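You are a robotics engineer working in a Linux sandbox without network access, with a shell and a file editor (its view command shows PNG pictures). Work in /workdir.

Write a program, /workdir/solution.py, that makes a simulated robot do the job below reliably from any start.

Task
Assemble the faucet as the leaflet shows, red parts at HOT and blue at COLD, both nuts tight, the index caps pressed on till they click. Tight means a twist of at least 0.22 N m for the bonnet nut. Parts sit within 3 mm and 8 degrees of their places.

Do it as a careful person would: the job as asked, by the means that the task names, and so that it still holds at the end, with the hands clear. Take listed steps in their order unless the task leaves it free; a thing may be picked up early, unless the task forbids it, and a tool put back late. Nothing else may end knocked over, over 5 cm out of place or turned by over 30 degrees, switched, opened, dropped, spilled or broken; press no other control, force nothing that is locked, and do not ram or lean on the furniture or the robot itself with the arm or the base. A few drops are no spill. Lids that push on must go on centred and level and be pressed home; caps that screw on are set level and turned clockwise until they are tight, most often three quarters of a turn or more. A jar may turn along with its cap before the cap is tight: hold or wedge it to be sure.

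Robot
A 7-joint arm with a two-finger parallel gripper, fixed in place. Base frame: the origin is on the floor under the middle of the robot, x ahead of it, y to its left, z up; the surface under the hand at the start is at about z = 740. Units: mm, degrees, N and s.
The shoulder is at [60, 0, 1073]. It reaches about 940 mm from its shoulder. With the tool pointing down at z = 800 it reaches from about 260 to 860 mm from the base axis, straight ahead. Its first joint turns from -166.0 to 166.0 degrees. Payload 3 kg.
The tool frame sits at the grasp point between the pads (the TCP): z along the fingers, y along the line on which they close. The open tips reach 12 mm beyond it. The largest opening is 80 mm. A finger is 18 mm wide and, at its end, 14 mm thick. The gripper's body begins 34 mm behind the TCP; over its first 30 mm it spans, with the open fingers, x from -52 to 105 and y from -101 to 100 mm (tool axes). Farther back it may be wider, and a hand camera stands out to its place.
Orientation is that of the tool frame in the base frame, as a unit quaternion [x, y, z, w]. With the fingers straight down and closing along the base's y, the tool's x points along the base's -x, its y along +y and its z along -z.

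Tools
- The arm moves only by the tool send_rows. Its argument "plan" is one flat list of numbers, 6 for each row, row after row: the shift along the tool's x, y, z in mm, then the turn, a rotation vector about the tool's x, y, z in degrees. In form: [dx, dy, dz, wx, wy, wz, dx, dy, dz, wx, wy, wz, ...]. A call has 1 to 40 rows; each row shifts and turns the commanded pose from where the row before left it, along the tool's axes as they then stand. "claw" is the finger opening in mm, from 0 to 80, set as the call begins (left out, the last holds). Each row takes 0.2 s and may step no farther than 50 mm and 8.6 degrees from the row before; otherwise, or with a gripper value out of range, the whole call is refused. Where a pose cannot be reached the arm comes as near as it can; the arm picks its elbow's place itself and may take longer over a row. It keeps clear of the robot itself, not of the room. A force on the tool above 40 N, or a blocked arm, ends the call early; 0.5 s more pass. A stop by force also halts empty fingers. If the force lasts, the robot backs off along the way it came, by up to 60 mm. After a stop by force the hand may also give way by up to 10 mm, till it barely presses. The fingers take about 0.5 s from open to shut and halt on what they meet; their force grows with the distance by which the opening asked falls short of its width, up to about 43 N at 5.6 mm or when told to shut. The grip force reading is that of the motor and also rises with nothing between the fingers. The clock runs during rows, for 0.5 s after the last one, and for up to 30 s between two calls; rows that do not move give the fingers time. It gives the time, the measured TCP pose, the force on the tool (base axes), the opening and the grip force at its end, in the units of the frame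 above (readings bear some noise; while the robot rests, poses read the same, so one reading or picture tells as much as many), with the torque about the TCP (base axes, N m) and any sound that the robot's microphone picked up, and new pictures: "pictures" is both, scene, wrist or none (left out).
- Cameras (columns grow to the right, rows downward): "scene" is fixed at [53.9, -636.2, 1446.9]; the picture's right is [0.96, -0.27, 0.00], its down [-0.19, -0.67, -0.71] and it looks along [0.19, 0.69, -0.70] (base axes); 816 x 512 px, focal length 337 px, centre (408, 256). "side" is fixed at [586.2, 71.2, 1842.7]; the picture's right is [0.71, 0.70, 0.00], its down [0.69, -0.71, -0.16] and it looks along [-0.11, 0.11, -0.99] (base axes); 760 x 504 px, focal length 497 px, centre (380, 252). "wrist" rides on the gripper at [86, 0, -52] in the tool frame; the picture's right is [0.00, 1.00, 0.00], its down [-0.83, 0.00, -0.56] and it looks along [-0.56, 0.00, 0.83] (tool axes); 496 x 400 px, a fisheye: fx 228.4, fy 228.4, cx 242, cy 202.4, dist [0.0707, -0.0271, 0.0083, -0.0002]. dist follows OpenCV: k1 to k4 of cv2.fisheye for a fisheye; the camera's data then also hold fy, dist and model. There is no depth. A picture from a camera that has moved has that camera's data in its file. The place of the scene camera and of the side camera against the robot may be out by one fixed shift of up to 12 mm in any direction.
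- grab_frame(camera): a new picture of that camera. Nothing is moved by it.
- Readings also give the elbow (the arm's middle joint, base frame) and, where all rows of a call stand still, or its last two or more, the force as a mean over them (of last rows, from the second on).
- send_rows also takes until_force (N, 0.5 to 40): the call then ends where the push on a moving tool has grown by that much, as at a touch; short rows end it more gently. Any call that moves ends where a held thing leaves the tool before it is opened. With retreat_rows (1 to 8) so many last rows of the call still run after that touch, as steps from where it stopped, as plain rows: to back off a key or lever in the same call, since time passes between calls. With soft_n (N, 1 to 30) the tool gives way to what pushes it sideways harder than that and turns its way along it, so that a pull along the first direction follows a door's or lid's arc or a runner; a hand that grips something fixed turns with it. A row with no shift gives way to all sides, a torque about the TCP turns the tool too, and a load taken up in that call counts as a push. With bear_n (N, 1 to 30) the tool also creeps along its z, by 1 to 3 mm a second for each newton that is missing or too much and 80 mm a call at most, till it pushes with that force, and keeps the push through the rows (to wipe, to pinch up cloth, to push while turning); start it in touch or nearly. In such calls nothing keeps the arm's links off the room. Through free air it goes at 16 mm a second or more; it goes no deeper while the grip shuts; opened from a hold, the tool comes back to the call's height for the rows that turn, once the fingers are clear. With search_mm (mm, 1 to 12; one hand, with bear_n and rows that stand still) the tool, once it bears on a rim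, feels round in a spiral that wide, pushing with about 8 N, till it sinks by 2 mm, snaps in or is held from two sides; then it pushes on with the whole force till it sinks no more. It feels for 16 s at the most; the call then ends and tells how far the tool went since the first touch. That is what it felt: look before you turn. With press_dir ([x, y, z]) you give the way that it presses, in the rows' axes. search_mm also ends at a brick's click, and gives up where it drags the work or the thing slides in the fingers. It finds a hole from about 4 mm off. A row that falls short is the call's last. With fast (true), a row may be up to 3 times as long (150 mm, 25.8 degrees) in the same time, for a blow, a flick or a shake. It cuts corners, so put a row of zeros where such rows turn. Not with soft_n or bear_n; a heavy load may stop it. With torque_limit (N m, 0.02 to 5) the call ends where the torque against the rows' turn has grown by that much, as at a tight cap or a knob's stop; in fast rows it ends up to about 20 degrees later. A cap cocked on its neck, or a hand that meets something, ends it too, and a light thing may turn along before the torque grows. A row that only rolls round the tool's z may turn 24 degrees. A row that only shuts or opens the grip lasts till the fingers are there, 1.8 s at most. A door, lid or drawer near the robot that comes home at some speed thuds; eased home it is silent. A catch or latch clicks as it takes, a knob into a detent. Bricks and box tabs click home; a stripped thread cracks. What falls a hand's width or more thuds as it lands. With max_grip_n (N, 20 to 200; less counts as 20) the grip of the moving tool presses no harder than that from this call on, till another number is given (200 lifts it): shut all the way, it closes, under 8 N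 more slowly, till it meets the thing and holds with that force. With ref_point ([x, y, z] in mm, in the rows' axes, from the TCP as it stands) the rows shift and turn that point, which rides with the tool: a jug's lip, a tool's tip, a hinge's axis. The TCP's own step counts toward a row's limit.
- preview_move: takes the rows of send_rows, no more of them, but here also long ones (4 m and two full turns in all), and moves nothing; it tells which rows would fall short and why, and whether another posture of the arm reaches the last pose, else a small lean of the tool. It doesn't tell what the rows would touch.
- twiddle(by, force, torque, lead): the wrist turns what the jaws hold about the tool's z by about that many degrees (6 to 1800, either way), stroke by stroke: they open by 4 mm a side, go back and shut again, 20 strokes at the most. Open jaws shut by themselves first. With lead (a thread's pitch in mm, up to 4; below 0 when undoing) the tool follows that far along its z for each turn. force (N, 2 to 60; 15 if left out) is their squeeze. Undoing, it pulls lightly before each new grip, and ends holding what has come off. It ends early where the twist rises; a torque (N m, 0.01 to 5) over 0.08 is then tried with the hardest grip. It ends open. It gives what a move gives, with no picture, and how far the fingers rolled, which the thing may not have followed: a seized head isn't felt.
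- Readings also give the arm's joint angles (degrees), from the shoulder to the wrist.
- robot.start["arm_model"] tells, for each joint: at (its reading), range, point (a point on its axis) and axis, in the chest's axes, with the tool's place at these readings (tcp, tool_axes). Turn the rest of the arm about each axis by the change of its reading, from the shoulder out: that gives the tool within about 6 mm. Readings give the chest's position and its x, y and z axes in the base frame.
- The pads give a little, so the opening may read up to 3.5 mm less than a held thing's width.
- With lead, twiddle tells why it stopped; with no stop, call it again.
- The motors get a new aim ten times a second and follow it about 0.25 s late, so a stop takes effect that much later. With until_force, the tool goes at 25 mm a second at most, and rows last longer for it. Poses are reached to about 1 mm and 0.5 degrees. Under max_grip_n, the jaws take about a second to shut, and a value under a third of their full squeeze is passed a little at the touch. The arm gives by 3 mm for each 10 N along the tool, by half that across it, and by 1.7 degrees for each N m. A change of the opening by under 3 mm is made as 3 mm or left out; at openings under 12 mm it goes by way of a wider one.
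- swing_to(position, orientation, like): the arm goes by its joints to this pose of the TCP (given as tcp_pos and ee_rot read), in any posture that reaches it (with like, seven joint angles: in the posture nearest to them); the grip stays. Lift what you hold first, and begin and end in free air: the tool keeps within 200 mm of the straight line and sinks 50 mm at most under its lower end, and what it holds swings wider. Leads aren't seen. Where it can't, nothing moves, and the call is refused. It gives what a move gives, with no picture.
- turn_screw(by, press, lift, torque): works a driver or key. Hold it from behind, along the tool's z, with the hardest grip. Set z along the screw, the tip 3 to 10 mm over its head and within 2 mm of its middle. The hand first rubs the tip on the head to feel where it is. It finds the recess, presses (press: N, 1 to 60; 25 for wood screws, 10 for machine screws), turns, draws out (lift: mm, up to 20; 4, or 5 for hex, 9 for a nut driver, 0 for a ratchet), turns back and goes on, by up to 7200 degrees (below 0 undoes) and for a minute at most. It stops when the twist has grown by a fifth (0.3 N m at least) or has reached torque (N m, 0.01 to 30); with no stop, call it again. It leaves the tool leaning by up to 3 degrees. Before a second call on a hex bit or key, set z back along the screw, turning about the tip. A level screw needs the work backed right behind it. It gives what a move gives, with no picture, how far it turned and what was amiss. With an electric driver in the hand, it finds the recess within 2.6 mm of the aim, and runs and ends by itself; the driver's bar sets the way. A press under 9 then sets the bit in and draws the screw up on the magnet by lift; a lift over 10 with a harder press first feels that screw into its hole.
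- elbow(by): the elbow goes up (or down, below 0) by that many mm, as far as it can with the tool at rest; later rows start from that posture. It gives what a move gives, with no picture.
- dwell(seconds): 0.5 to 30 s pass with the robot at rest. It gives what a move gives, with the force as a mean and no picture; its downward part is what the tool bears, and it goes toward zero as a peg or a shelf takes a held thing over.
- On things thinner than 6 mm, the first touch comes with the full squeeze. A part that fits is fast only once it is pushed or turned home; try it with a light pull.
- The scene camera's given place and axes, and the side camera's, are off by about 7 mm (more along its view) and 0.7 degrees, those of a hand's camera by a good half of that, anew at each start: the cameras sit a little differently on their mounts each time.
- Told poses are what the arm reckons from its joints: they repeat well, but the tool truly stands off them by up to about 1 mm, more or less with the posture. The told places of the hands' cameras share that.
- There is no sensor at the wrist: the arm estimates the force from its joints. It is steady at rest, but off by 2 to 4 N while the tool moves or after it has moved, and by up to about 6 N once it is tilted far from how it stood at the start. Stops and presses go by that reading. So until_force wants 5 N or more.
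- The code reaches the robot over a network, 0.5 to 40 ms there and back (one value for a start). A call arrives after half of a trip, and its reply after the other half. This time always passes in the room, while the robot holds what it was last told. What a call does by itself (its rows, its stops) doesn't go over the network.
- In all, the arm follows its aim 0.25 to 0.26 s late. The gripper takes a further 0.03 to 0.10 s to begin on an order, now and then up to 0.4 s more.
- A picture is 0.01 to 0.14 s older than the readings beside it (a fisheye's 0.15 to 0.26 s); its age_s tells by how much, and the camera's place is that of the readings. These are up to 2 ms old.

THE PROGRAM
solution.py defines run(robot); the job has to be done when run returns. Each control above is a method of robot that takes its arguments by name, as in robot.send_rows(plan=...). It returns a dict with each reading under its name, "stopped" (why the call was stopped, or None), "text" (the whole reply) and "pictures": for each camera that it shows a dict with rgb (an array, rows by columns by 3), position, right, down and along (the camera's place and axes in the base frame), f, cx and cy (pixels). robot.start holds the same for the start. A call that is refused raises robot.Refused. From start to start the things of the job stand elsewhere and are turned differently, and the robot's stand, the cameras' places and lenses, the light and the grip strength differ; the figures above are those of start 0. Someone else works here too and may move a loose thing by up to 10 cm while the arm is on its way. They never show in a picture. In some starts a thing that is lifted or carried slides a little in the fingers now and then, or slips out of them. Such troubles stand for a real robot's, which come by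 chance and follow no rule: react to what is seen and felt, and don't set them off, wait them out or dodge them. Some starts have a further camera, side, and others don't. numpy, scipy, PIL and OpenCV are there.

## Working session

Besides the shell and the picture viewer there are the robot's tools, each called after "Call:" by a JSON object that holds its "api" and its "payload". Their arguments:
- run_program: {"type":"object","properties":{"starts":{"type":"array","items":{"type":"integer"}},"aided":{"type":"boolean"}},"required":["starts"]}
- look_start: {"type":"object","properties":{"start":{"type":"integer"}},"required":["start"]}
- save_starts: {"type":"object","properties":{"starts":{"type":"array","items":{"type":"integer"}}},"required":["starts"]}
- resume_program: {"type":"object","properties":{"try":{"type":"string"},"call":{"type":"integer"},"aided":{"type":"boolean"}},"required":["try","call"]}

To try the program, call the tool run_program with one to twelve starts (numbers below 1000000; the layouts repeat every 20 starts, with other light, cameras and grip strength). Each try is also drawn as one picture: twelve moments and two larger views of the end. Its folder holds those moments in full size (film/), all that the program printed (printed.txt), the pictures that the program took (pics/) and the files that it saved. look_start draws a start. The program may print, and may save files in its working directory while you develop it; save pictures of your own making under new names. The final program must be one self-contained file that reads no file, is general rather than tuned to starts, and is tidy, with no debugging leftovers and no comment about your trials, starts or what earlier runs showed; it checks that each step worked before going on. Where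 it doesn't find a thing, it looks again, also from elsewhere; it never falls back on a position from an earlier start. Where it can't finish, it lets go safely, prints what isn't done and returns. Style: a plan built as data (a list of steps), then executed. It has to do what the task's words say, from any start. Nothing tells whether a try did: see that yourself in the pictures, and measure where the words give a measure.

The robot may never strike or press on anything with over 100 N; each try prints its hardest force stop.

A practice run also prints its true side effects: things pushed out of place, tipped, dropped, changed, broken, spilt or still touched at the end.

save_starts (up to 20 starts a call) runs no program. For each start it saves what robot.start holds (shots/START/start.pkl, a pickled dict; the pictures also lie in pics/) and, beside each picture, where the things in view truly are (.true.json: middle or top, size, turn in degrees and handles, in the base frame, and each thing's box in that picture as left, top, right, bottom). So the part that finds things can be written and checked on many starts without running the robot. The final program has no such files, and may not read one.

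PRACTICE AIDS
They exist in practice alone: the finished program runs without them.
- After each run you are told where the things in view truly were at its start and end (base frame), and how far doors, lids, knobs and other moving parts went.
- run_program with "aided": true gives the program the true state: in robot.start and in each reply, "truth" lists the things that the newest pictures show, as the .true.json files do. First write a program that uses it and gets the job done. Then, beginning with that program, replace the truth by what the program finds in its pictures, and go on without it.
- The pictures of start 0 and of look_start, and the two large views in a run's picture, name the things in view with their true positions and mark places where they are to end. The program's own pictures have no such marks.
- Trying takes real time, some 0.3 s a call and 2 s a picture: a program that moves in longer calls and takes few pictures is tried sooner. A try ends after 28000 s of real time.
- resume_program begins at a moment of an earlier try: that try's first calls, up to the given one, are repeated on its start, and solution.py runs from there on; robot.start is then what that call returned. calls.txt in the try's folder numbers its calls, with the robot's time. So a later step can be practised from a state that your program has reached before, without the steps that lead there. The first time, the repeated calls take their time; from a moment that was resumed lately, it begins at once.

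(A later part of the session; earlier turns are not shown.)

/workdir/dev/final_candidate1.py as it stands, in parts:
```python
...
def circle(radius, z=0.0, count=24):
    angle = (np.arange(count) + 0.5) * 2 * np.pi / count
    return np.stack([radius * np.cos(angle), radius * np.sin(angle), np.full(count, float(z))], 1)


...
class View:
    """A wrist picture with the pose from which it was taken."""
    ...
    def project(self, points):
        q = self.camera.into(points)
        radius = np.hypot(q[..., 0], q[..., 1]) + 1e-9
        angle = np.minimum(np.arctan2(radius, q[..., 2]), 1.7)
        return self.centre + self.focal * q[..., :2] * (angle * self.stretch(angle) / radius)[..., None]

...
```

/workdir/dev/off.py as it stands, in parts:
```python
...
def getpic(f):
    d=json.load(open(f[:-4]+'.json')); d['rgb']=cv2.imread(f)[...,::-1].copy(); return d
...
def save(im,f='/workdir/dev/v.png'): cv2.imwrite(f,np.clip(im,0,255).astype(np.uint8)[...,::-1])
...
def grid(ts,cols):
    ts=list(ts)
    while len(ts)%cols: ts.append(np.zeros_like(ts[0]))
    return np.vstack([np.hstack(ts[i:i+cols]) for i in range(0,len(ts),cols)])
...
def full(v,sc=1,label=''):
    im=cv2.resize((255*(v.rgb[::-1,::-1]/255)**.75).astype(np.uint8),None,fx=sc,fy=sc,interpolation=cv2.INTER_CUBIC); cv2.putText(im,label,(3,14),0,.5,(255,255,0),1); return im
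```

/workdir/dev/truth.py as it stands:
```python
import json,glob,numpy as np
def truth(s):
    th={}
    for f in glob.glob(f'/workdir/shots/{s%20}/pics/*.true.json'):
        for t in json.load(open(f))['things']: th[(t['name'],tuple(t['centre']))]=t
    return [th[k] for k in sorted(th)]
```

View /workdir/runs/048_start265/film.png

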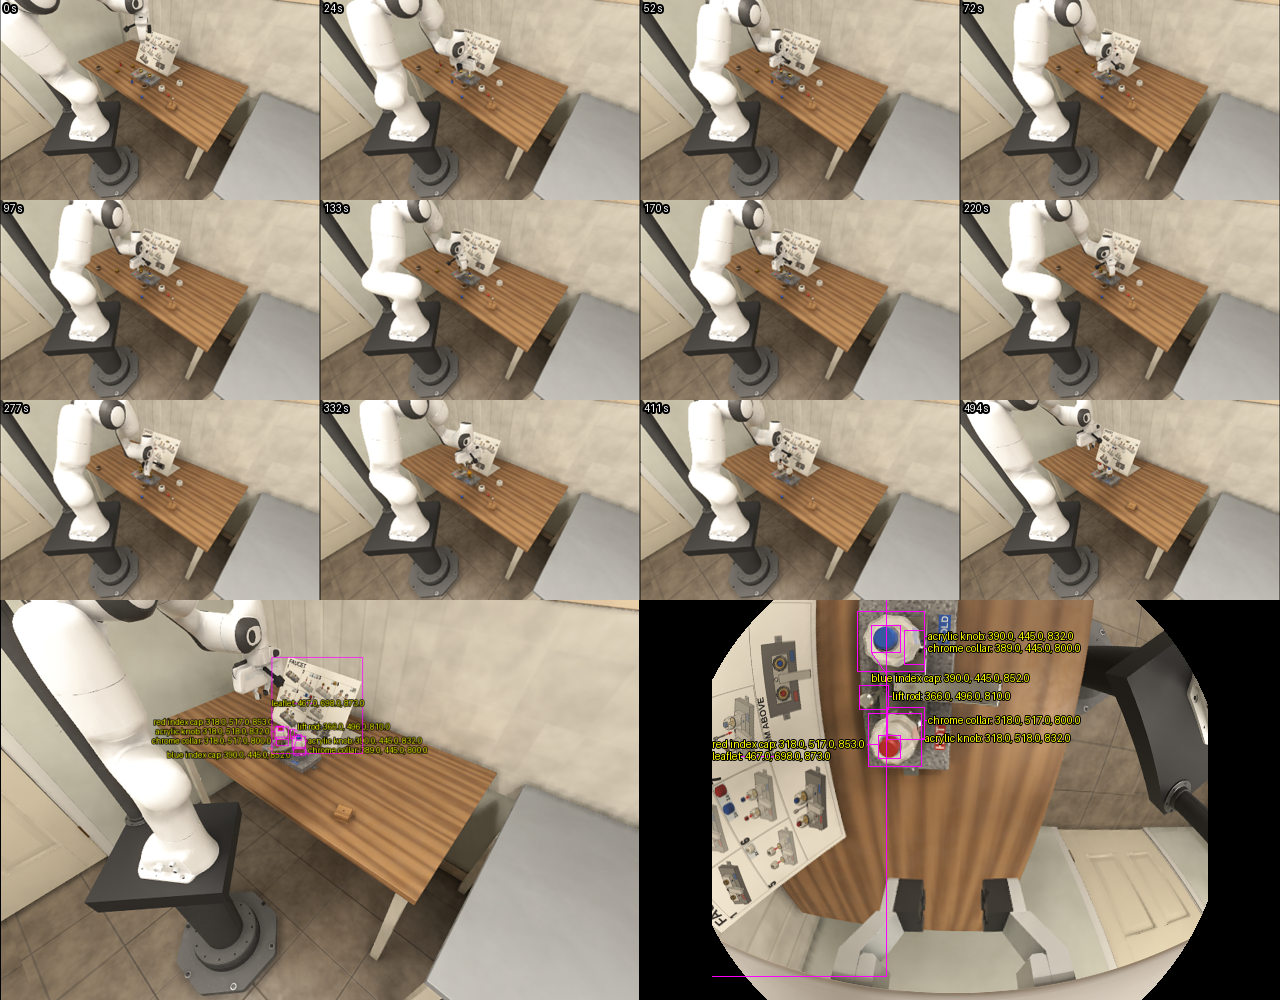

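Call:
{"api": "run_program", "payload": {"starts": [272,273,274,275,276,277,278,279,280,283,292,293]}}

```text
start 272: the program ran to its end; ended at 623 s after 370 calls; force stops 0; side effects: none; picture: runs/049_start272/film.png
truly, at the start (base frame, mm): red valve cartridge middle [545.0, -91.0, 772.0], turned 56.0 degrees; chrome collar middle [625.0, -104.0, 753.0], turned -93.0 degrees; acrylic knob middle [175.0, -535.0, 757.0], turned -124.0 degrees; blue valve cartridge middle [502.0, -505.0, 772.0], turned -30.0 degrees; chrome collar middle [492.0, -293.0, 753.0], turned -85.0 degrees; acrylic knob middle [356.0, -683.0, 757.0], turned 160.0 degrees; lift rod middle [313.0, -539.0, 790.0], turned -146.0 degrees; bonnet nut middle [705.0, -153.0, 750.0], turned 142.0 degrees; red index cap middle [236.0, -435.0, 747.0], turned -168.0 degrees; bonnet nut middle [781.0, -176.0, 750.0], turned -167.0 degrees; blue index cap middle [339.0, -452.0, 747.0], turned 176.0 degrees; rod block middle [313.0, -537.0, 755.0], turned -146.0 degrees
truly, at the end (base frame, mm): red valve cartridge middle [552.0, -353.0, 819.0], turned 25.0 degrees; chrome collar middle [553.0, -352.0, 800.0], turned -113.0 degrees; acrylic knob middle [481.0, -425.0, 832.0], turned -94.0 degrees; blue valve cartridge middle [480.0, -426.0, 819.0], turned -30.0 degrees; chrome collar middle [481.0, -425.0, 800.0], turned -119.0 degrees; acrylic knob middle [553.0, -354.0, 832.0], turned -160.0 degrees; lift rod middle [530.0, -400.0, 810.0], turned -104.0 degrees; bonnet nut middle [552.0, -353.0, 805.0], turned 101.0 degrees; red index cap middle [552.0, -353.0, 852.0], turned -138.0 degrees; bonnet nut middle [480.0, -425.0, 805.0], turned 142.0 degrees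; blue index cap middle [481.0, -426.0, 853.0], turned -174.0 degrees; leaflet middle [760.0, -532.0, 873.0], turned -127.0 degrees; rod block middle [313.0, -538.0, 755.0], turned -146.0 degrees
fit the collar at COLD: the collar is no longer where it was
fit the collar at COLD: the collar is no longer where it was
fit the collar at COLD: the collar is no longer where it was

start 273: the program ran to its end; ended at 575 s after 346 calls; force stops 0; side effects: none; picture: runs/049_start273/film.png
truly, at the start (base frame, mm): red valve cartridge middle [274.0, 611.0, 772.0], turned -92.0 degrees; chrome collar middle [367.0, 456.0, 753.0], turned -4.0 degrees; acrylic knob middle [635.0, 321.0, 757.0], turned 171.0 degrees; blue valve cartridge middle [495.0, 590.0, 772.0], turned -98.0 degrees; chrome collar middle [471.0, 387.0, 753.0], turned 24.0 degrees; acrylic knob middle [780.0, 338.0, 757.0], turned -149.0 degrees; lift rod middle [758.0, 245.0, 790.0], turned -76.0 degrees; bonnet nut middle [250.0, 502.0, 750.0], turned -88.0 degrees; red index cap middle [569.0, 171.0, 747.0], turned -168.0 degrees; bonnet nut middle [478.0, 660.0, 750.0], turned 65.0 degrees; blue index cap middle [544.0, 315.0, 747.0], turned 59.0 degrees
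truly, at the end (base frame, mm): red valve cartridge middle [459.0, 517.0, 819.0], turned -112.0 degrees; chrome collar middle [532.0, 445.0, 800.0], turned 86.0 degrees; acrylic knob middle [459.0, 517.0, 832.0], turned -169.0 degrees; blue valve cartridge middle [531.0, 445.0, 819.0], turned -108.0 degrees; chrome collar middle [458.0, 517.0, 800.0], turned 39.0 degrees; acrylic knob middle [532.0, 445.0, 832.0], turned -149.0 degrees; lift rod middle [509.0, 492.0, 810.0], turned -44.0 degrees; bonnet nut middle [531.0, 445.0, 805.0], turned -131.0 degrees; red index cap middle [459.0, 517.0, 852.0], turned -137.0 degrees; bonnet nut middle [459.0, 517.0, 805.0], turned 54.0 degrees; blue index cap middle [531.0, 445.0, 852.0], turned 70.0 degrees

start 274: the program ran to its end; ended at 513 s after 317 calls; force stops 0; side effects: none; picture: runs/049_start274/film.png
truly, at the start (base frame, mm): red valve cartridge middle [187.0, 688.0, 772.0], turned -147.0 degrees; chrome collar middle [246.0, 716.0, 753.0], turned -50.0 degrees; acrylic knob middle [196.0, 507.0, 757.0], turned 79.0 degrees; blue valve cartridge middle [106.0, 530.0, 772.0], turned -179.0 degrees; chrome collar middle [425.0, 609.0, 753.0], turned 8.0 degrees; acrylic knob middle [396.0, 390.0, 757.0], turned 152.0 degrees; lift rod middle [595.0, 323.0, 790.0], turned -30.0 degrees; bonnet nut middle [62.0, 627.0, 750.0], turned -24.0 degrees; red index cap middle [406.0, 210.0, 747.0], turned 157.0 degrees; bonnet nut middle [162.0, 609.0, 750.0], turned 95.0 degrees; blue index cap middle [354.0, 242.0, 747.0], turned 176.0 degrees
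truly, at the end (base frame, mm): red valve cartridge middle [318.0, 588.0, 819.0], turned -167.0 degrees; chrome collar middle [390.0, 516.0, 800.0], turned -70.0 degrees; acrylic knob middle [318.0, 588.0, 832.0], turned 89.0 degrees; blue valve cartridge middle [390.0, 516.0, 819.0], turned 149.0 degrees; chrome collar middle [317.0, 587.0, 800.0], turned -62.0 degrees; acrylic knob middle [390.0, 516.0, 832.0], turned 172.0 degrees; lift rod middle [366.0, 563.0, 811.0], turned 19.0 degrees; bonnet nut middle [390.0, 515.0, 805.0], turned -71.0 degrees; red index cap middle [318.0, 588.0, 853.0], turned -173.0 degrees; bonnet nut middle [317.0, 588.0, 805.0], turned 69.0 degrees; blue index cap middle [390.0, 516.0, 852.0], turned -164.0 degrees; leaflet middle [583.0, 728.0, 873.0], turned -47.0 degrees

start 275: the program ran to its end; ended at 532 s after 326 calls; force stops 0; side effects: none; picture: runs/049_start275/film.png
truly, at the start (base frame, mm): red valve cartridge middle [478.0, 258.0, 772.0], turned -128.0 degrees; chrome collar middle [615.0, 363.0, 753.0], turned 162.0 degrees; acrylic knob middle [517.0, 50.0, 757.0], turned -75.0 degrees; blue valve cartridge middle [721.0, 135.0, 772.0], turned -16.0 degrees; chrome collar middle [455.0, 493.0, 753.0], turned -90.0 degrees; acrylic knob middle [625.0, -288.0, 757.0], turned 32.0 degrees; lift rod middle [625.0, -111.0, 790.0], turned -55.0 degrees; bonnet nut middle [499.0, 343.0, 750.0], turned -1.0 degrees; red index cap middle [503.0, -180.0, 747.0], turned -18.0 degrees; bonnet nut middle [538.0, 241.0, 750.0], turned 81.0 degrees; blue index cap middle [428.0, 134.0, 747.0], turned 113.0 degrees; rod block middle [623.0, -111.0, 755.0], turned -55.0 degrees
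truly, at the end (base frame, mm): red valve cartridge middle [640.0, 191.0, 819.0], turned -148.0 degrees; chrome collar middle [641.0, 190.0, 800.0], turned 152.0 degrees; acrylic knob middle [641.0, 191.0, 832.0], turned -55.0 degrees; blue valve cartridge middle [640.0, 89.0, 819.0], turned 54.0 degrees; chrome collar middle [640.0, 90.0, 800.0], turned -130.0 degrees; acrylic knob middle [641.0, 89.0, 832.0], turned 83.0 degrees; lift rod middle [659.0, 139.0, 810.0], turned -34.0 degrees; bonnet nut middle [640.0, 89.0, 805.0], turned -51.0 degrees; red index cap middle [640.0, 191.0, 853.0], turned 22.0 degrees; bonnet nut middle [640.0, 191.0, 805.0], turned 166.0 degrees; blue index cap middle [641.0, 89.0, 853.0], turned 117.0 degrees; rod block middle [623.0, -111.0, 755.0], turned -55.0 degrees; leaflet middle [900.0, 114.0, 873.0], turned -81.0 degrees
fit the blue cap at COLD: the blue cap is no longer where it was

start 276: the program ran to its end; ended at 546 s after 331 calls; force stops 0; side effects: none; picture: runs/049_start276/film.png
truly, at the start (base frame, mm): red valve cartridge middle [513.0, 493.0, 772.0], turned -7.0 degrees; chrome collar middle [421.0, 471.0, 753.0], turned -82.0 degrees; acrylic knob middle [503.0, 227.0, 757.0], turned 169.0 degrees; blue valve cartridge middle [688.0, 174.0, 772.0], turned 1.0 degrees; chrome collar middle [462.0, 98.0, 753.0], turned 75.0 degrees; acrylic knob middle [687.0, 89.0, 757.0], turned -152.0 degrees; lift rod middle [585.0, -171.0, 790.0], turned -113.0 degrees; bonnet nut middle [647.0, 421.0, 750.0], turned -11.0 degrees; red index cap middle [420.0, 8.0, 747.0], turned -50.0 degrees; bonnet nut middle [575.0, 382.0, 750.0], turned 24.0 degrees; blue index cap middle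 [577.0, -96.0, 747.0], turned 170.0 degrees; leaflet middle [849.0, 205.0, 873.0], turned -87.0 degrees
truly, at the end (base frame, mm): red valve cartridge middle [590.0, 192.0, 819.0], turned -37.0 degrees; chrome collar middle [589.0, 90.0, 800.0], turned -132.0 degrees; acrylic knob middle [590.0, 90.0, 832.0], turned 168.0 degrees; blue valve cartridge middle [590.0, 89.0, 819.0], turned -18.0 degrees; chrome collar middle [589.0, 191.0, 800.0], turned -25.0 degrees; acrylic knob middle [590.0, 191.0, 832.0], turned 138.0 degrees; lift rod middle [611.0, 141.0, 810.0], turned -61.0 degrees; bonnet nut middle [590.0, 89.0, 805.0], turned -44.0 degrees; red index cap middle [590.0, 192.0, 852.0], turned -31.0 degrees; bonnet nut middle [590.0, 191.0, 805.0], turned -13.0 degrees; blue index cap middle [590.0, 89.0, 853.0], turned -173.0 degrees; leaflet middle [849.0, 205.0, 873.0], turned -87.0 degrees

start 277: the program ran to its end; ended at 692 s after 401 calls; force stops 0; side effects: none; picture: runs/049_start277/film.png
truly, at the start (base frame, mm): red valve cartridge middle [97.0, 818.0, 772.0], turned 100.0 degrees; chrome collar middle [122.0, 443.0, 753.0], turned -138.0 degrees; acrylic knob middle [340.0, 641.0, 757.0], turned 141.0 degrees; blue valve cartridge middle [452.0, 425.0, 772.0], turned -141.0 degrees; chrome collar middle [191.0, 405.0, 753.0], turned -58.0 degrees; acrylic knob middle [573.0, 333.0, 757.0], turned -89.0 degrees; lift rod middle [455.0, 318.0, 790.0], turned -40.0 degrees; bonnet nut middle [224.0, 809.0, 750.0], turned -86.0 degrees; red index cap middle [390.0, 196.0, 747.0], turned -145.0 degrees; bonnet nut middle [193.0, 712.0, 750.0], turned -179.0 degrees; blue index cap middle [307.0, 368.0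, 747.0], turned 13.0 degrees
truly, at the end (base frame, mm): red valve cartridge middle [282.0, 553.0, 819.0], turned 89.0 degrees; chrome collar middle [353.0, 480.0, 800.0], turned -158.0 degrees; acrylic knob middle [282.0, 553.0, 832.0], turned -99.0 degrees; blue valve cartridge middle [354.0, 481.0, 819.0], turned -130.0 degrees; chrome collar middle [282.0, 553.0, 800.0], turned -78.0 degrees; acrylic knob middle [355.0, 481.0, 832.0], turned -70.0 degrees; lift rod middle [332.0, 530.0, 810.0], turned -24.0 degrees; bonnet nut middle [354.0, 480.0, 805.0], turned -50.0 degrees; red index cap middle [282.0, 553.0, 853.0], turned -105.0 degrees; bonnet nut middle [282.0, 552.0, 805.0], turned 152.0 degrees; blue index cap middle [354.0, 481.0, 853.0], turned 22.0 degrees; rod block middle [454.0, 318.0, 755.0], turned -40.0 degrees; leaflet middle [543.0, 688.0, 873.0], turned -35.0 degrees
fit the bonnet nut at COLD: the bonnet nut slipped out of the fingers
fit the knob at COLD: the knob slipped out of the fingers

start 278: the program ran to its end; ended at 550 s after 337 calls; force stops 0; side effects: none; picture: runs/049_start278/film.png
truly, at the start (base frame, mm): red valve cartridge middle [817.0, 230.0, 772.0], turned 85.0 degrees; chrome collar middle [549.0, 281.0, 753.0], turned 73.0 degrees; acrylic knob middle [571.0, 159.0, 757.0], turned 161.0 degrees; blue valve cartridge middle [808.0, 461.0, 772.0], turned 30.0 degrees; chrome collar middle [823.0, 334.0, 753.0], turned -115.0 degrees; acrylic knob middle [609.0, -109.0, 757.0], turned -101.0 degrees; lift rod middle [697.0, -247.0, 790.0], turned -93.0 degrees; bonnet nut middle [697.0, 468.0, 750.0], turned 149.0 degrees; red index cap middle [537.0, -148.0, 747.0],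 turned 175.0 degrees; bonnet nut middle [615.0, 239.0, 750.0], turned -174.0 degrees; blue index cap middle [615.0, -47.0, 747.0], turned -28.0 degrees
truly, at the end (base frame, mm): red valve cartridge middle [740.0, 142.0, 819.0], turned 115.0 degrees; chrome collar middle [739.0, 40.0, 800.0], turned 53.0 degrees; acrylic knob middle [740.0, 142.0, 832.0], turned 170.0 degrees; blue valve cartridge middle [740.0, 40.0, 819.0], turned 40.0 degrees; chrome collar middle [740.0, 141.0, 800.0], turned -95.0 degrees; acrylic knob middle [740.0, 40.0, 832.0], turned -71.0 degrees; lift rod middle [758.0, 92.0, 810.0], turned -42.0 degrees; bonnet nut middle [740.0, 39.0, 805.0], turned 102.0 degrees; red index cap middle [740.0, 142.0, 852.0], turned -154.0 degrees; bonnet nut middle [740.0, 141.0, 805.0], turned 158.0 degrees; blue index cap middle [740.0, 39.0, 853.0], turned -18.0 degrees

start 279: the program ran to its end; ended at 512 s after 311 calls; force stops 0; side effects: none; picture: runs/049_start279/film.png
truly, at the start (base frame, mm): red valve cartridge middle [337.0, 734.0, 772.0], turned 107.0 degrees; chrome collar middle [98.0, 760.0, 753.0], turned 62.0 degrees; acrylic knob middle [329.0, 342.0, 757.0], turned 78.0 degrees; blue valve cartridge middle [166.0, 634.0, 772.0], turned -55.0 degrees; chrome collar middle [25.0, 685.0, 753.0], turned -39.0 degrees; acrylic knob middle [233.0, 454.0, 757.0], turned 24.0 degrees; lift rod middle [453.0, 397.0, 790.0], turned -63.0 degrees; bonnet nut middle [-6.0, 755.0, 750.0], turned -27.0 degrees; red index cap middle [415.0, 249.0, 747.0], turned 79.0 degrees; bonnet nut middle [210.0, 769.0, 750.0], turned -24.0 degrees; blue index cap middle [430.0, 461.0, 747.0], turned -75.0 degrees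; rod block middle [451.0, 397.0, 755.0], turned -63.0 degrees
truly, at the end (base frame, mm): red valve cartridge middle [282.0, 623.0, 819.0], turned 107.0 degrees; chrome collar middle [281.0, 624.0, 800.0], turned 52.0 degrees; acrylic knob middle [355.0, 551.0, 832.0], turned 98.0 degrees; blue valve cartridge middle [354.0, 551.0, 819.0], turned -75.0 degrees; chrome collar middle [354.0, 550.0, 800.0], turned -69.0 degrees; acrylic knob middle [283.0, 623.0, 832.0], turned -46.0 degrees; lift rod middle [332.0, 600.0, 811.0], turned -24.0 degrees; bonnet nut middle [354.0, 551.0, 805.0], turned -78.0 degrees; red index cap middle [282.0, 623.0, 852.0], turned 109.0 degrees; bonnet nut middle [282.0, 623.0, 805.0], turned -53.0 degrees; blue index cap middle [354.0, 551.0, 853.0], turned -85.0 degrees; rod block middle [453.0, 397.0, 755.0], turned -63.0 degrees

start 280: the program ran to its end; ended at 601 s after 354 calls; force stops 0; side effects: none; picture: runs/049_start280/film.png
truly, at the start (base frame, mm): red valve cartridge middle [692.0, 267.0, 772.0], turned -142.0 degrees; chrome collar middle [480.0, 618.0, 753.0], turned -80.0 degrees; acrylic knob middle [661.0, -74.0, 757.0], turned -87.0 degrees; blue valve cartridge middle [466.0, 174.0, 772.0], turned -56.0 degrees; chrome collar middle [460.0, 418.0, 753.0], turned 21.0 degrees; acrylic knob middle [579.0, -104.0, 757.0], turned 176.0 degrees; lift rod middle [490.0, -150.0, 790.0], turned -113.0 degrees; bonnet nut middle [690.0, 557.0, 750.0], turned -34.0 degrees; red index cap middle [516.0, 32.0, 747.0], turned 158.0 degrees; bonnet nut middle [592.0, 425.0, 750.0], turned -142.0 degrees; blue index cap middle [463.0, 51.0, 747.0], turned 157.0 degrees; rod block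 middle [489.0, -148.0, 755.0], turned -113.0 degrees
truly, at the end (base frame, mm): red valve cartridge middle [590.0, 241.0, 819.0], turned -161.0 degrees; chrome collar middle [590.0, 139.0, 800.0], turned -91.0 degrees; acrylic knob middle [590.0, 241.0, 832.0], turned -57.0 degrees; blue valve cartridge middle [590.0, 139.0, 819.0], turned -16.0 degrees; chrome collar middle [589.0, 240.0, 800.0], turned 1.0 degrees; acrylic knob middle [590.0, 139.0, 832.0], turned -154.0 degrees; lift rod middle [611.0, 190.0, 810.0], turned -83.0 degrees; bonnet nut middle [590.0, 139.0, 805.0], turned -63.0 degrees; red index cap middle [590.0, 241.0, 853.0], turned 177.0 degrees; bonnet nut middle [590.0, 241.0, 805.0], turned -172.0 degrees; blue index cap middle [590.0, 139.0, 852.0], turned 166.0 degrees; leaflet middle [857.0, 108.0, 873.0], turned -86.0 degrees
fit the collar at COLD: the collar is no longer where it was

start 283: the program ran to its end; ended at 415 s after 227 calls; force stops 0; side effects: none; picture: runs/049_start283/film.png
truly, at the start (base frame, mm): red valve cartridge middle [720.0, 337.0, 772.0], turned 168.0 degrees; chrome collar middle [532.0, 441.0, 753.0], turned -144.0 degrees; acrylic knob middle [567.0, 46.0, 757.0], turned 9.0 degrees; blue valve cartridge middle [587.0, 318.0, 772.0], turned 22.0 degrees; chrome collar middle [660.0, 247.0, 753.0], turned 159.0 degrees; acrylic knob middle [550.0, -264.0, 757.0], turned -22.0 degrees; lift rod middle [626.0, -132.0, 790.0], turned -81.0 degrees; bonnet nut middle [746.0, 452.0, 750.0], turned 30.0 degrees; red index cap middle [557.0, -176.0, 747.0], turned -73.0 degrees; bonnet nut middle [901.0, 252.0, 750.0], turned -91.0 degrees; blue index cap middle [744.0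, -143.0, 747.0], turned 80.0 degrees; rod block middle [624.0, -131.0, 755.0], turned -81.0 degrees
truly, at the end (base frame, mm): red valve cartridge middle [690.0, 141.0, 819.0], turned 148.0 degrees; chrome collar middle [532.0, 441.0, 753.0], turned -144.0 degrees; acrylic knob middle [567.0, 46.0, 757.0], turned 9.0 degrees; blue valve cartridge middle [690.0, 39.0, 819.0], turned -8.0 degrees; chrome collar middle [660.0, 247.0, 753.0], turned 159.0 degrees; acrylic knob middle [550.0, -264.0, 757.0], turned -22.0 degrees; lift rod middle [626.0, -132.0, 790.0], turned -81.0 degrees; bonnet nut middle [690.0, 141.0, 805.0], turned 2.0 degrees; red index cap middle [557.0, -176.0, 747.0], turned -73.0 degrees; bonnet nut middle [962.0, 302.0, 750.0], turned -101.0 degrees; blue index cap middle [744.0, -143.0, 747.0], turned 80.0 degrees; rod block middle [624.0, -131.0, 755.0], turned -81.0 degrees; leaflet middle [903.0, -9.0, 873.0], turned -93.0 degrees
fit the bonnet nut at HOT: the fingers did not close on the bonnet nut
fit the bonnet nut at COLD: there is no room to grip the bonnet nut
fit the bonnet nut at COLD: there is no room to grip the bonnet nut
fit the bonnet nut at COLD: there is no room to grip the bonnet nut
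fit the bonnet nut at COLD: there is no room to grip the bonnet nut
fit the bonnet nut at COLD: there is no room to grip the bonnet nut
fit the bonnet nut at COLD: there is no room to grip the bonnet nut
fit the bonnet nut at COLD: there is no room to grip the bonnet nut
fit the bonnet nut at COLD: there is no room to grip the bonnet nut
fit the bonnet nut at COLD: there is no room to grip the bonnet nut
fit the bonnet nut at COLD: there is no room to grip the bonnet nut
fit the bonnet nut at COLD: there is no room to grip the bonnet nut
fit the bonnet nut at COLD: there is no room to grip the bonnet nut
Not done: fit the bonnet nut at COLD; tighten the bonnet nut at COLD; fit the collar at HOT; fit the collar at COLD; fit the knob at HOT; fit the knob at COLD; fit the red cap at HOT; press the red cap at HOT; fit the blue cap at COLD; press the blue cap at COLD; fit the lift rod at centre

start 292: the program ran to its end; ended at 715 s after 413 calls; force stops 0; side effects: none; picture: runs/049_start292/film.png
truly, at the start (base frame, mm): red valve cartridge middle [545.0, -91.0, 772.0], turned 56.0 degrees; chrome collar middle [625.0, -104.0, 753.0], turned -93.0 degrees; acrylic knob middle [175.0, -535.0, 757.0], turned -124.0 degrees; blue valve cartridge middle [502.0, -505.0, 772.0], turned -30.0 degrees; chrome collar middle [492.0, -293.0, 753.0], turned -85.0 degrees; acrylic knob middle [356.0, -683.0, 757.0], turned 160.0 degrees; lift rod middle [314.0, -539.0, 790.0], turned -146.0 degrees; bonnet nut middle [705.0, -153.0, 750.0], turned 142.0 degrees; red index cap middle [236.0, -435.0, 747.0], turned -168.0 degrees; bonnet nut middle [781.0, -176.0, 750.0], turned -167.0 degrees; blue index cap middle [339.0, -452.0, 747.0],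 turned 176.0 degrees; rod block middle [313.0, -537.0, 755.0], turned -146.0 degrees
truly, at the end (base frame, mm): red valve cartridge middle [552.0, -353.0, 819.0], turned 25.0 degrees; chrome collar middle [480.0, -425.0, 800.0], turned -134.0 degrees; acrylic knob middle [481.0, -425.0, 832.0], turned -81.0 degrees; blue valve cartridge middle [481.0, -425.0, 819.0], turned -30.0 degrees; chrome collar middle [552.0, -354.0, 800.0], turned -106.0 degrees; acrylic knob middle [553.0, -353.0, 832.0], turned -160.0 degrees; lift rod middle [532.0, -402.0, 810.0], turned -100.0 degrees; bonnet nut middle [552.0, -353.0, 805.0], turned 100.0 degrees; red index cap middle [553.0, -353.0, 853.0], turned -115.0 degrees; bonnet nut middle [480.0, -425.0, 805.0], turned 137.0 degrees; blue index cap middle [481.0, -425.0, 852.0], turned -173.0 degrees; leaflet middle [760.0, -532.0, 873.0], turned -127.0 degrees; rod block middle [314.0, -538.0, 755.0], turned -146.0 degrees
fit the bonnet nut at COLD: the bonnet nut is no longer where it was
fit the red cap at HOT: the red cap slipped out of the fingers
fit the lift rod at centre: the lift rod slipped out of the fingers

start 293: the program ran to its end; ended at 536 s after 339 calls; force stops 0; side effects: none; picture: runs/049_start293/film.png
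truly, at the start (base frame, mm): red valve cartridge middle [274.0, 611.0, 772.0], turned -92.0 degrees; chrome collar middle [367.0, 456.0, 753.0], turned -4.0 degrees; acrylic knob middle [635.0, 321.0, 757.0], turned 171.0 degrees; blue valve cartridge middle [495.0, 590.0, 772.0], turned -98.0 degrees; chrome collar middle [471.0, 387.0, 753.0], turned 24.0 degrees; acrylic knob middle [780.0, 338.0, 757.0], turned -149.0 degrees; lift rod middle [758.0, 245.0, 790.0], turned -76.0 degrees; bonnet nut middle [250.0, 502.0, 750.0], turned -88.0 degrees; red index cap middle [569.0, 171.0, 747.0], turned -168.0 degrees; bonnet nut middle [478.0, 660.0, 750.0], turned 65.0 degrees; blue index cap middle [544.0, 315.0, 747.0], turned 59.0 degrees
truly, at the end (base frame, mm): red valve cartridge middle [458.0, 517.0, 819.0], turned -112.0 degrees; chrome collar middle [531.0, 444.0, 800.0], turned 86.0 degrees; acrylic knob middle [458.0, 517.0, 832.0], turned -159.0 degrees; blue valve cartridge middle [531.0, 445.0, 819.0], turned -109.0 degrees; chrome collar middle [459.0, 516.0, 800.0], turned 35.0 degrees; acrylic knob middle [531.0, 446.0, 832.0], turned -150.0 degrees; lift rod middle [510.0, 493.0, 810.0], turned -33.0 degrees; bonnet nut middle [531.0, 445.0, 805.0], turned -125.0 degrees; red index cap middle [459.0, 517.0, 853.0], turned -138.0 degrees; bonnet nut middle [459.0, 517.0, 805.0], turned 58.0 degrees; blue index cap middle [531.0, 445.0, 852.0], turned 70.0 degrees
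```

```bash
cd /workdir; cat dev/off.py; ls runs/049_start283/pics/*.png | xargs -n1 basename | tr '\n' ' '; cat runs/049_start283/pics/$(ls runs/049_start283/pics | grep json | tail -1); sed -n 44,75p runs/049_start283/calls.txt | tr '\n' ';'
```

```text
"offline helpers"
import sys,glob,json,pickle,os
sys.path.insert(0,'/workdir/dev')
from truth import truth
exec(''.join(open(f).read() for f in sorted(glob.glob('/workdir/dev/src/*.py'))))
np.set_printoptions(suppress=True,precision=2,linewidth=200)
def getpic(f):
    d=json.load(open(f[:-4]+'.json')); d['rgb']=cv2.imread(f)[...,::-1].copy(); return d
def survey(run):
    d=pickle.load(open(run+'/log.pkl','rb')); vs=[]
    for e in d['log']:
        if e['tag']=='sweep': continue
        vs.append(View(e['pic'],e['opening'],np.zeros(6),vs[0].wood if vs else None)); vs[-1].tag=e['tag']; vs[-1].truth=e['truth']
    return vs,Pose(*d['frame'])
def save(im,f='/workdir/dev/v.png'): cv2.imwrite(f,np.clip(im,0,255).astype(np.uint8)[...,::-1])
def overlay(v,k,p,half=50,sc=3,dots=True):
    c=v.project(p.out([0,0,k.height/2])).round().astype(int)
    M=np.array([[-sc,0,(c[0]+half)*sc],[0,-sc,(c[1]+half)*sc]],float)
    im=cv2.warpAffine((255*(v.rgb/255)**.75).astype(np.uint8),M,(2*half*sc,)*2,flags=cv2.INTER_CUBIC)
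    if dots:
        px=v.project(p.out(k.outline(p.into(v.camera.p))[0])); px=px[v.sample(v.clear,px)>.99]
        for q in px@M[:,:2].T+M[:,2]: cv2.circle(im,tuple(q.round().astype(int)),1,(0,255,0),-1)
    return im
def grid(ts,cols):
    ts=list(ts)
    while len(ts)%cols: ts.append(np.zeros_like(ts[0]))
    return np.vstack([np.hstack(ts[i:i+cols]) for i in range(0,len(ts),cols)])
NAMES={'red valve cartridge':RED_CARTRIDGE,'blue valve cartridge':BLUE_CARTRIDGE,'red index cap':RED_CAP,'blue index cap':BLUE_CAP,'bonnet nut':NUT,'chrome collar':COLLAR,'acrylic knob':KNOB,'lift rod':ROD}
ALL=[RED_CARTRIDGE,BLUE_CARTRIDGE,NUT,NUT,COLLAR,COLLAR,KNOB,KNOB,RED_CAP,BLUE_CAP,ROD]
KIND={k.name:k for k in ALL}
class Run:
    def __init__(s,r):
        s.dir=glob.glob('/workdir/runs/'+r+'*')[0] if not r.startswith(('runs','/')) else r
        d=pickle.load(open(s.dir+'/log.pkl','rb')); s.calls=d['calls']; s.mount=d['mount']; s.wood=d['wood']
        s.frame=d['frame'] and Pose(*d['frame']); s.leaflet=d['leaflet'] and Pose(*d['leaflet'])
    def view(s,i):
        c=s.calls[i]; p=dict(c['pic'],rgb=cv2.imdecode(c['pic']['rgb'],1)); v=View(p,c['opening'],s.mount,s.wood); v.truth=c['truth']; v.call=c; v.i=i; return v
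    def pics(s,*tags): return [i for i,c in enumerate(s.calls) if c['pic'] and all(t in c['st'] for t in tags)]
def full(v,sc=1,label=''):
    im=cv2.resize((255*(v.rgb[::-1,::-1]/255)**.75).astype(np.uint8),None,fx=sc,fy=sc,interpolation=cv2.INTER_CUBIC); cv2.putText(im,label,(3,14),0,.5,(255,255,0),1); return im
000_scene.png 000_side.png 000_wrist.png 003_wrist.png 006_wrist.png 008_wrist.png 011_wrist.png 013_wrist.png 016_wrist.png 019_wrist.png 021_wrist.png 024_wrist.png 026_wrist.png 031_wrist.png 034_wrist.png 040_wrist.png 042_wrist.png 045_wrist.png 050_wrist.png 052_wrist.png 059_wrist.png 061_wrist.png 064_wrist.png 074_wrist.png 077_wrist.png 079_wrist.png 081_wrist.png 085_wrist.png 087_wrist.png 092_wrist.png 099_wrist.png 101_wrist.png 106_wrist.png 109_wrist.png 115_wrist.png 176_wrist.png 178_wrist.png 180_wrist.png 185_wrist.png 187_wrist.png 189_wrist.png 192_wrist.png 194_wrist.png 196_wrist.png 198_wrist.png 201_wrist.png 203_wrist.png 205_wrist.png 207_wrist.png 209_wrist.png 212_wrist.png 214_wrist.png 216_wrist.png 218_wrist.png 221_wrist.png 223_wrist.png 225_wrist.png 227_wrist.png 230_wrist.png 232_wrist.png 234_wrist.png 236_wrist.png 239_wrist.png 241_wrist.png 243_wrist.png 245_wrist.png 247_wrist.png 250_wrist.png 252_wrist.png 254_wrist.png 256_wrist.png 258_wrist.png 261_wrist.png 263_wrist.png 265_wrist.png {"position": [885.8, 200.5, 928.4], "right": [-0.3443, -0.9389, 0.0006], "down": [-0.7785, 0.2858, 0.5587], "along": [-0.5247, 0.192, -0.8293], "f": 228.4, "cx": 242.0, "cy": 202.4, "fy": 228.4, "dist": [0.0707, -0.0271, 0.0083, -0.0002], "model": "fisheye", "age_s": 0.218}44 75.5 s send_rows;45 76.8 s send_rows;46 77.9 s send_rows;47 78.6 s send_rows;48 82.0 s send_rows;49 82.7 s send_rows;50 86.5 s send_rows;51 87.2 s send_rows;52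 90.0 s send_rows;53 94.5 s send_rows;54 95.8 s send_rows;55 97.1 s send_rows;56 98.2 s send_rows;57 100.7 s send_rows;58 103.3 s send_rows;59 104.0 s send_rows;60 109.4 s send_rows;61 110.1 s send_rows;62 112.3 s send_rows;63 113.0 s send_rows;64 115.0 s send_rows;65 115.7 s send_rows;66 122.7 s send_rows;67 123.4 s send_rows;68 127.1 s send_rows;69 127.8 s send_rows;70 130.0 s send_rows;71 131.3 s send_rows;72 132.4 s send_rows;73 133.1 s send_rows;74 136.4 s send_rows;75 140.5 s send_rows;
```

```bash
cd /workdir; grep -n "draw_out" runs/047_start243/log.txt | cut -c1-230; grep -n "come_down" runs/047_start232/log.txt | grep look\< | cut -c1-200 | sed -n 5,12p
```

```text
54:53 93.0 move<travel<look_from<come_down<draw_out<fetch<fit [816.1 288.  806.3] tw 135 ln 48 o 47.3/0 F [-2.9  1.5  0.5] Tz 0.41 q3 -27  
55:54 93.7 look<look_from<come_down<draw_out<fetch<fit [815.3 288.4 805.5] tw 135 ln 48 o 47.3/0 F [-2.8  1.   1. ] Tz 0.55 q3 -27  
56:55 96.5 move<lower<come_down<draw_out<fetch<fit [815.7 288.8 761.1] tw 135 ln 48 o 47.3/0 F [-3.   2.7  0.9] Tz 0.03 q3 -27  
57:56 101.0 move<draw_out<fetch<fit [889.1 255.7 761.7] tw 139 ln 48 o 47.3/0 F [-4.1  3.7 -0.5] Tz 0.04 q3 -19  
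58:57 102.3 shut<take<draw_out<fetch<fit [889.4 255.1 760.7] tw 139 ln 48 o 34.9/28 F [-2.8  0.9 -1.9] Tz 0.49 q3 -19  
59:58 106.0 move<draw_out<fetch<fit [817.2 287.8 761.9] tw 135 ln 48 o 34.9/29 F [-1.2  1.9 -0.8] Tz 0.34 q3 -26 held bonnet nut off [0.4 0.1 0.7] tilt 0/-0 
60:59 106.9 move<lower<draw_out<fetch<fit [817.  288.1 760.7] tw 135 ln 48 o 34.9/29 F [-1.4  1.4  1.6] Tz 0.39 q3 -26 held bonnet nut off [ 0.4 -0.6  0.5] tilt 0/-0 
61:60 108.0 open<draw_out<fetch<fit [817.3 288.2 759.7] tw 135 ln 48 o 46.9/0 F [-1.2  1.7  0.2] Tz 0.34 q3 -26  
62:61 109.5 move<draw_out<fetch<fit [816.8 288.1 803.4] tw 135 ln 48 o 46.9/0 F [-1.4  0.1 -0.2] Tz 0.19 q3 -26  
195:194 335.7 look<look_from<come_down<pick<fetch<fit [ 623.6 -103.   797.8] tw 60 ln 0 o 57.0/0 F [ 0.7  0.4 -0.8] Tz 0.17 q3 7  
214:213 374.1 look<look_from<come_down<pick<fetch<fit [ 201.4 -325.   820.9] tw 84 ln 45 o 57.2/0 F [ 0.4 -0.5 -0.1] Tz -0.04 q3 -2  
227:225 400.6 look<look_from<come_down<pick<fetch<fit [ 473.2 -283.6  798.4] tw 105 ln 15 o 17.2/0 F [ 0.8 -0.7  0.6] Tz 0.11 q3 1  
239:237 421.2 look<look_from<come_down<pick<fetch<fit [ 480.2 -184.5  797.3] tw 74 ln 0 o 57.4/0 F [0.7 0.1 1.6] Tz 0.18 q3 9  
252:249 449.9 look<look_from<come_down<pick<fetch<fit [ 490.  -259.1  798.7] tw -49 ln 0 o 57.4/0 F [ 1.2 -1.7 -0.4] Tz 0.18 q3 -10  
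267:264 479.0 look<look_from<come_down<pick<fetch<fit [ 355.4 -682.1  805. ] tw 66 ln 0 o 61.2/0 F [ 0.3 -0.8 -0.3] Tz 0.20 q3 -8  
282:279 509.1 look<look_from<come_down<pick<fetch<fit [ 174.3 -535.5  806.5] tw 68 ln 0 o 61.2/0 F [-0.1  1.  -0.5] Tz 0.11 q3 -13  
297:294 535.9 look<look_from<come_down<pick<fetch<fit [ 236.4 -434.   786.9] tw 68 ln 0 o 29.8/0 F [ 0.6  0.  -0.6] Tz 0.17 q3 -10  
```

```bash
cd /workdir/dev; cat > t64.py <<'E'
from off import *
T=[]
for n in ('059','061','064','074','077','079'):
    d=getpic(f'/workdir/runs/049_start283/pics/{n}_wrist.png'); v=View(d,47,np.zeros(6)); print(n,v.tool.p,'lean',180-v.tool.tilt)
    im=v.rgb.copy()
    for p,c in (((901,252,760),(0,255,0)),((962,302,760),(255,0,255))):
        for q in v.project(circle(18)+p): cv2.circle(im,tuple(q.round().astype(int)),1,c,-1)
    v.rgb=im; T.append(full(v,.8,n))
save(grid(T,3))
E
python t64.py; sed -n 205,256p ../runs/047_start232/log.txt | cut -c1-150 | grep -v "^[0-9]* [0-9.]* move<travel"
```

```text
059 [689.87  39.51 884.37] lean 0.2601391653278142
061 [812.2  268.01 876.56] lean 0.24844482802853918
064 [815.06 291.   805.52] lean 47.91506763169184
074 [813.33 268.27 876.15] lean 0.2148757036855784
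077 [ 610.55  390.81 1023.59] lean 0.08076966336815872
079 [ 610.01   90.82 1025.31] lean 0.1740546077103886
204 356.7 move<let_go<fit [ 552.6 -352.1  885.3] tw 66 ln 0 o 57.2/0 F [ 1.  -1.  -0.7] Tz -0.09 q3 -0  
205 357.4 look<sits<fit [ 552.7 -352.2  885.3] tw 66 ln 0 o 57.2/0 F [ 0.8 -1.2 -1.1] Tz -0.07 q3 -0  
207 360.2 look<look_from<look_at<measure<find<fetch<fit [ 286.8 -307.5  879.4] tw 64 ln 0 o 57.2/0 F [-0.8  0.6  0.4] Tz 0.11 q3 -11  
209 363.6 look<look_from<look_at<look_round<measure<find<fetch<fit [ 173.8 -362.2  880.3] tw 122 ln 0 o 57.2/0 F [0.1 0.5 0.3] Tz 0.08 q3 -26  
211 366.5 look<look_from<look_at<look_round<measure<find<fetch<fit [ 219.1 -368.9  879.8] tw 177 ln 0 o 57.2/0 F [ 0.4 -0.4 -0.9] Tz -0.01 q3 -29  
213 374.1 look<look_from<come_down<pick<fetch<fit [ 201.4 -325.   820.9] tw 84 ln 45 o 57.2/0 F [ 0.4 -0.5 -0.1] Tz -0.04 q3 -2  
** fit the collar at COLD: the collar is no longer where it was
215 377.2 look<look_from<look_at<measure<find<fetch<fit [ 273.  -314.8  879.9] tw 66 ln 0 o 57.2/0 F [-0.6 -1.5 -0.2] Tz 0.10 q3 -8  
217 382.2 look<look_from<survey<guesses<find<fetch<fit [ 665.5 -115.9 1029.2] tw -34 ln 0 o 57.2/0 F [-1.4  0.5  0.2] Tz 0.01 q3 14  
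219 385.7 look<look_from<survey<guesses<find<fetch<fit [ 454.2 -329.4 1028.2] tw -5 ln 0 o 57.2/0 F [-1.  -0.2  0.7] Tz 0.04 q3 -0  
221 388.6 look<look_from<survey<guesses<find<fetch<fit [ 241.5 -540.9 1028.2] tw 27 ln 0 o 57.2/0 F [-0.6  1.  -0.1] Tz -0.01 q3 -18  
223 395.8 look<look_from<look_at<measure<find<fetch<fit [ 565.4 -252.2  879.3] tw 56 ln 0 o 57.2/0 F [1.5 0.1 0.5] Tz 0.18 q3 11  
225 400.6 look<look_from<come_down<pick<fetch<fit [ 473.2 -283.6  798.4] tw 105 ln 15 o 17.2/0 F [ 0.8 -0.7  0.6] Tz 0.11 q3 1  
226 402.8 move<lower<come_down<pick<fetch<fit [ 473.5 -283.9  769.9] tw 105 ln 15 o 17.2/0 F [ 0.2 -0.9  0.1] Tz 0.18 q3 -1  
227 404.1 shut<take<pick<fetch<fit [ 473.5 -283.9  769.9] tw 105 ln 15 o 4.3/37 F [ 0.5 -0.7  0.2] Tz 0.18 q3 -1  
228 405.2 move<lift<pick<fetch<fit [ 472.8 -283.7  814.5] tw 104 ln 15 o 4.3/38 F [-0.9 -1.6 -0.1] Tz 0.07 q3 2 held collar off [ 0.9 -0.6 -0.2] tilt 
229 406.0 look<pick<fetch<fit [ 473.1 -283.7  814.8] tw 105 ln 15 o 4.3/37 F [ 0.4 -1.5 -0.3] Tz 0.06 q3 2 held collar off [ 1.  -0.4  0.2] tilt 1/1 
231 412.7 move<lower<set_down<fetch<fit [ 464.1 -173.3  769.9] tw 83 ln 15 o 4.3/37 F [ 0.9 -2.3  0.1] Tz 0.10 q3 4 held collar off [ 0.4 -0.1  0. ] t
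232 414.0 open<let_go<set_down<fetch<fit [ 464.1 -173.3  769.9] tw 83 ln 15 o 17.3/0 F [ 1.1 -2.2 -0.3] Tz 0.11 q3 4  
233 415.5 move<let_go<set_down<fetch<fit [ 463.7 -173.   855. ] tw 83 ln 15 o 17.3/0 F [ 0.2 -0.8 -2.4] Tz -0.03 q3 10  
235 417.5 look<look_from<look_at<measure<find<fetch<fit [ 510.4 -106.6  879.7] tw 83 ln 0 o 17.3/0 F [-0.8 -1.1 -0.3] Tz 0.09 q3 18  
237 421.2 look<look_from<come_down<pick<fetch<fit [ 480.2 -184.5  797.3] tw 74 ln 0 o 57.4/0 F [0.7 0.1 1.6] Tz 0.18 q3 9  
** fit the collar at COLD: the collar is no longer where it was
239 423.6 look<look_from<look_at<measure<find<fetch<fit [ 523.4 -112.4  880.6] tw 73 ln 0 o 57.4/0 F [ 1.6 -0.1 -0.4] Tz 0.14 q3 16  
241 428.4 look<look_from<survey<guesses<find<fetch<fit [ 665.9 -116.7 1028.8] tw -34 ln 0 o 57.4/0 F [ 0.8  0.4 -2.3] Tz -0.07 q3 8  
243 432.7 look<look_from<survey<guesses<find<fetch<fit [ 454.9 -328.8 1027.7] tw -5 ln 0 o 57.4/0 F [ 1.8  0.4 -0.3] Tz 0.12 q3 -6  
245 437.0 look<look_from<survey<guesses<find<fetch<fit [ 242.8 -541.7 1028.4] tw 27 ln 0 o 57.4/0 F [ 1.7 -0.6 -0.4] Tz 0.01 q3 -23  
247 444.3 look<look_from<look_at<measure<find<fetch<fit [ 565.  -219.1  878.8] tw 53 ln 0 o 57.4/0 F [-0.1 -0.4  0. ] Tz 0.09 q3 6  
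249 449.9 look<look_from<come_down<pick<fetch<fit [ 490.  -259.1  798.7] tw -49 ln 0 o 57.4/0 F [ 1.2 -1.7 -0.4] Tz 0.18 q3 -10  
250 452.1 move<lower<come_down<pick<fetch<fit [ 490.6 -259.1  770.6] tw -49 ln 0 o 57.4/0 F [ 0.4 -0.8  2.2] Tz 0.26 q3 -9  
251 453.5 shut<take<pick<fetch<fit [ 490.6 -259.1  770.6] tw -49 ln 0 o 44.2/36 F [ 0.1 -0.8  2.2] Tz 0.26 q3 -9  
252 454.6 move<lift<pick<fetch<fit [ 490.6 -259.   815. ] tw -49 ln 0 o 44.2/36 F [ 1.   1.2 -0.3] Tz -0.20 q3 -12 held collar off [-0.8 -1.1 -0.6] ti
253 455.3 look<pick<fetch<fit [ 490.8 -259.3  815.2] tw -49 ln 0 o 44.2/37 F [ 1.   1.1 -0.1] Tz -0.19 q3 -12 held collar off [-0.4 -1.2 -0.4] tilt 0/
```

View /workdir/dev/v.png

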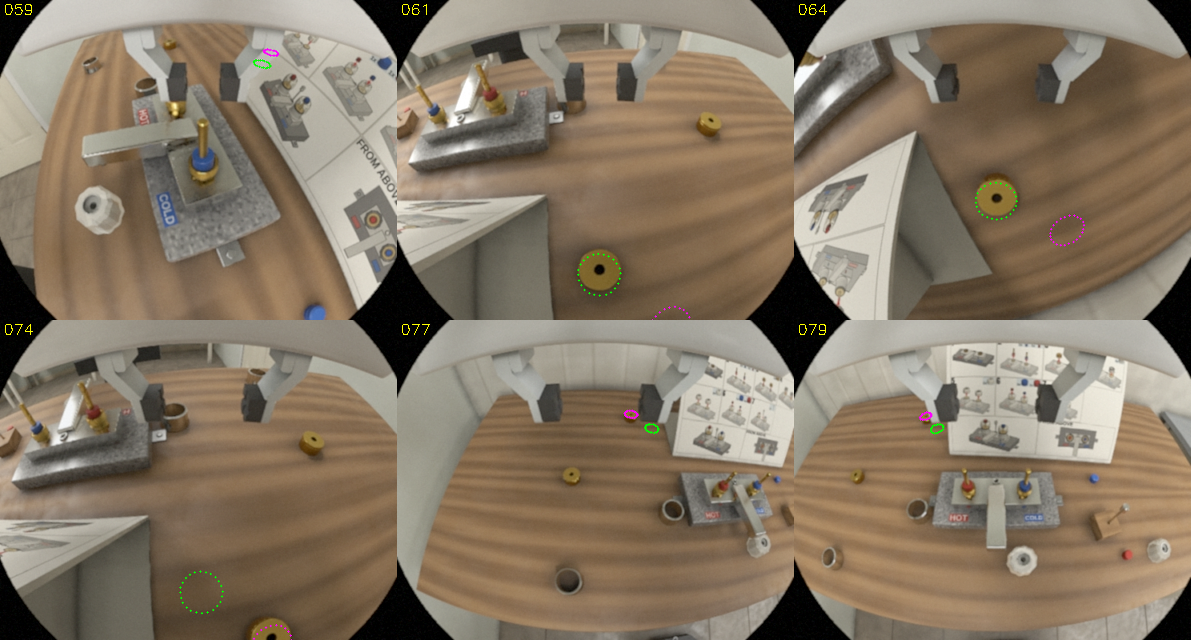

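```bash
cd /workdir; cat > solution.py <<'E'
def run(robot):
    r = robot.send_rows(plan=[0.0]*6, pictures="both")
    print(r["tcp_pos"], r["opening"], [t["centre"] for t in r["truth"] if t["name"] == "bonnet nut"])
E
```

```text
(no output)
```

Call:
{"api": "resume_program", "payload": {"try": "049_start283", "call": 53, "aided": true}}

```text
start 283: the program ran to its end; ended at 95 s after 1 calls; force stops 0; side effects: new faucet leaflet is still touched; picture: runs/050_start283/film.png
truly, at the start (base frame, mm): red valve cartridge middle [720.0, 337.0, 772.0], turned 168.0 degrees; chrome collar middle [532.0, 441.0, 753.0], turned -144.0 degrees; acrylic knob middle [567.0, 46.0, 757.0], turned 9.0 degrees; blue valve cartridge middle [587.0, 318.0, 772.0], turned 22.0 degrees; chrome collar middle [660.0, 247.0, 753.0], turned 159.0 degrees; acrylic knob middle [550.0, -264.0, 757.0], turned -22.0 degrees; lift rod middle [626.0, -132.0, 790.0], turned -81.0 degrees; bonnet nut middle [746.0, 452.0, 750.0], turned 30.0 degrees; red index cap middle [557.0, -176.0, 747.0], turned -73.0 degrees; bonnet nut middle [901.0, 252.0, 750.0], turned -91.0 degrees; blue index cap middle [744.0, -143.0, 747.0], turned 80.0 degrees; rod block middle [624.0, -131.0, 755.0], turned -81.0 degrees
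truly, at the end (base frame, mm): red valve cartridge middle [690.0, 141.0, 819.0], turned 148.0 degrees; chrome collar middle [532.0, 441.0, 753.0], turned -144.0 degrees; acrylic knob middle [567.0, 46.0, 757.0], turned 9.0 degrees; blue valve cartridge middle [690.0, 39.0, 819.0], turned -8.0 degrees; chrome collar middle [660.0, 247.0, 753.0], turned 159.0 degrees; acrylic knob middle [550.0, -264.0, 757.0], turned -22.0 degrees; lift rod middle [626.0, -132.0, 790.0], turned -81.0 degrees; bonnet nut middle [746.0, 452.0, 750.0], turned 30.0 degrees; red index cap middle [557.0, -176.0, 747.0], turned -73.0 degrees; bonnet nut middle [962.0, 302.0, 750.0], turned -101.0 degrees; blue index cap middle [744.0, -143.0, 747.0], turned 80.0 degrees; leaflet middle [903.0, -9.0, 873.0], turned -93.0 degrees
[887.8, 257.9, 761.3] 47.2 [[746.0, 452.0, 750.0], [962.0, 302.0, 750.0]]
```

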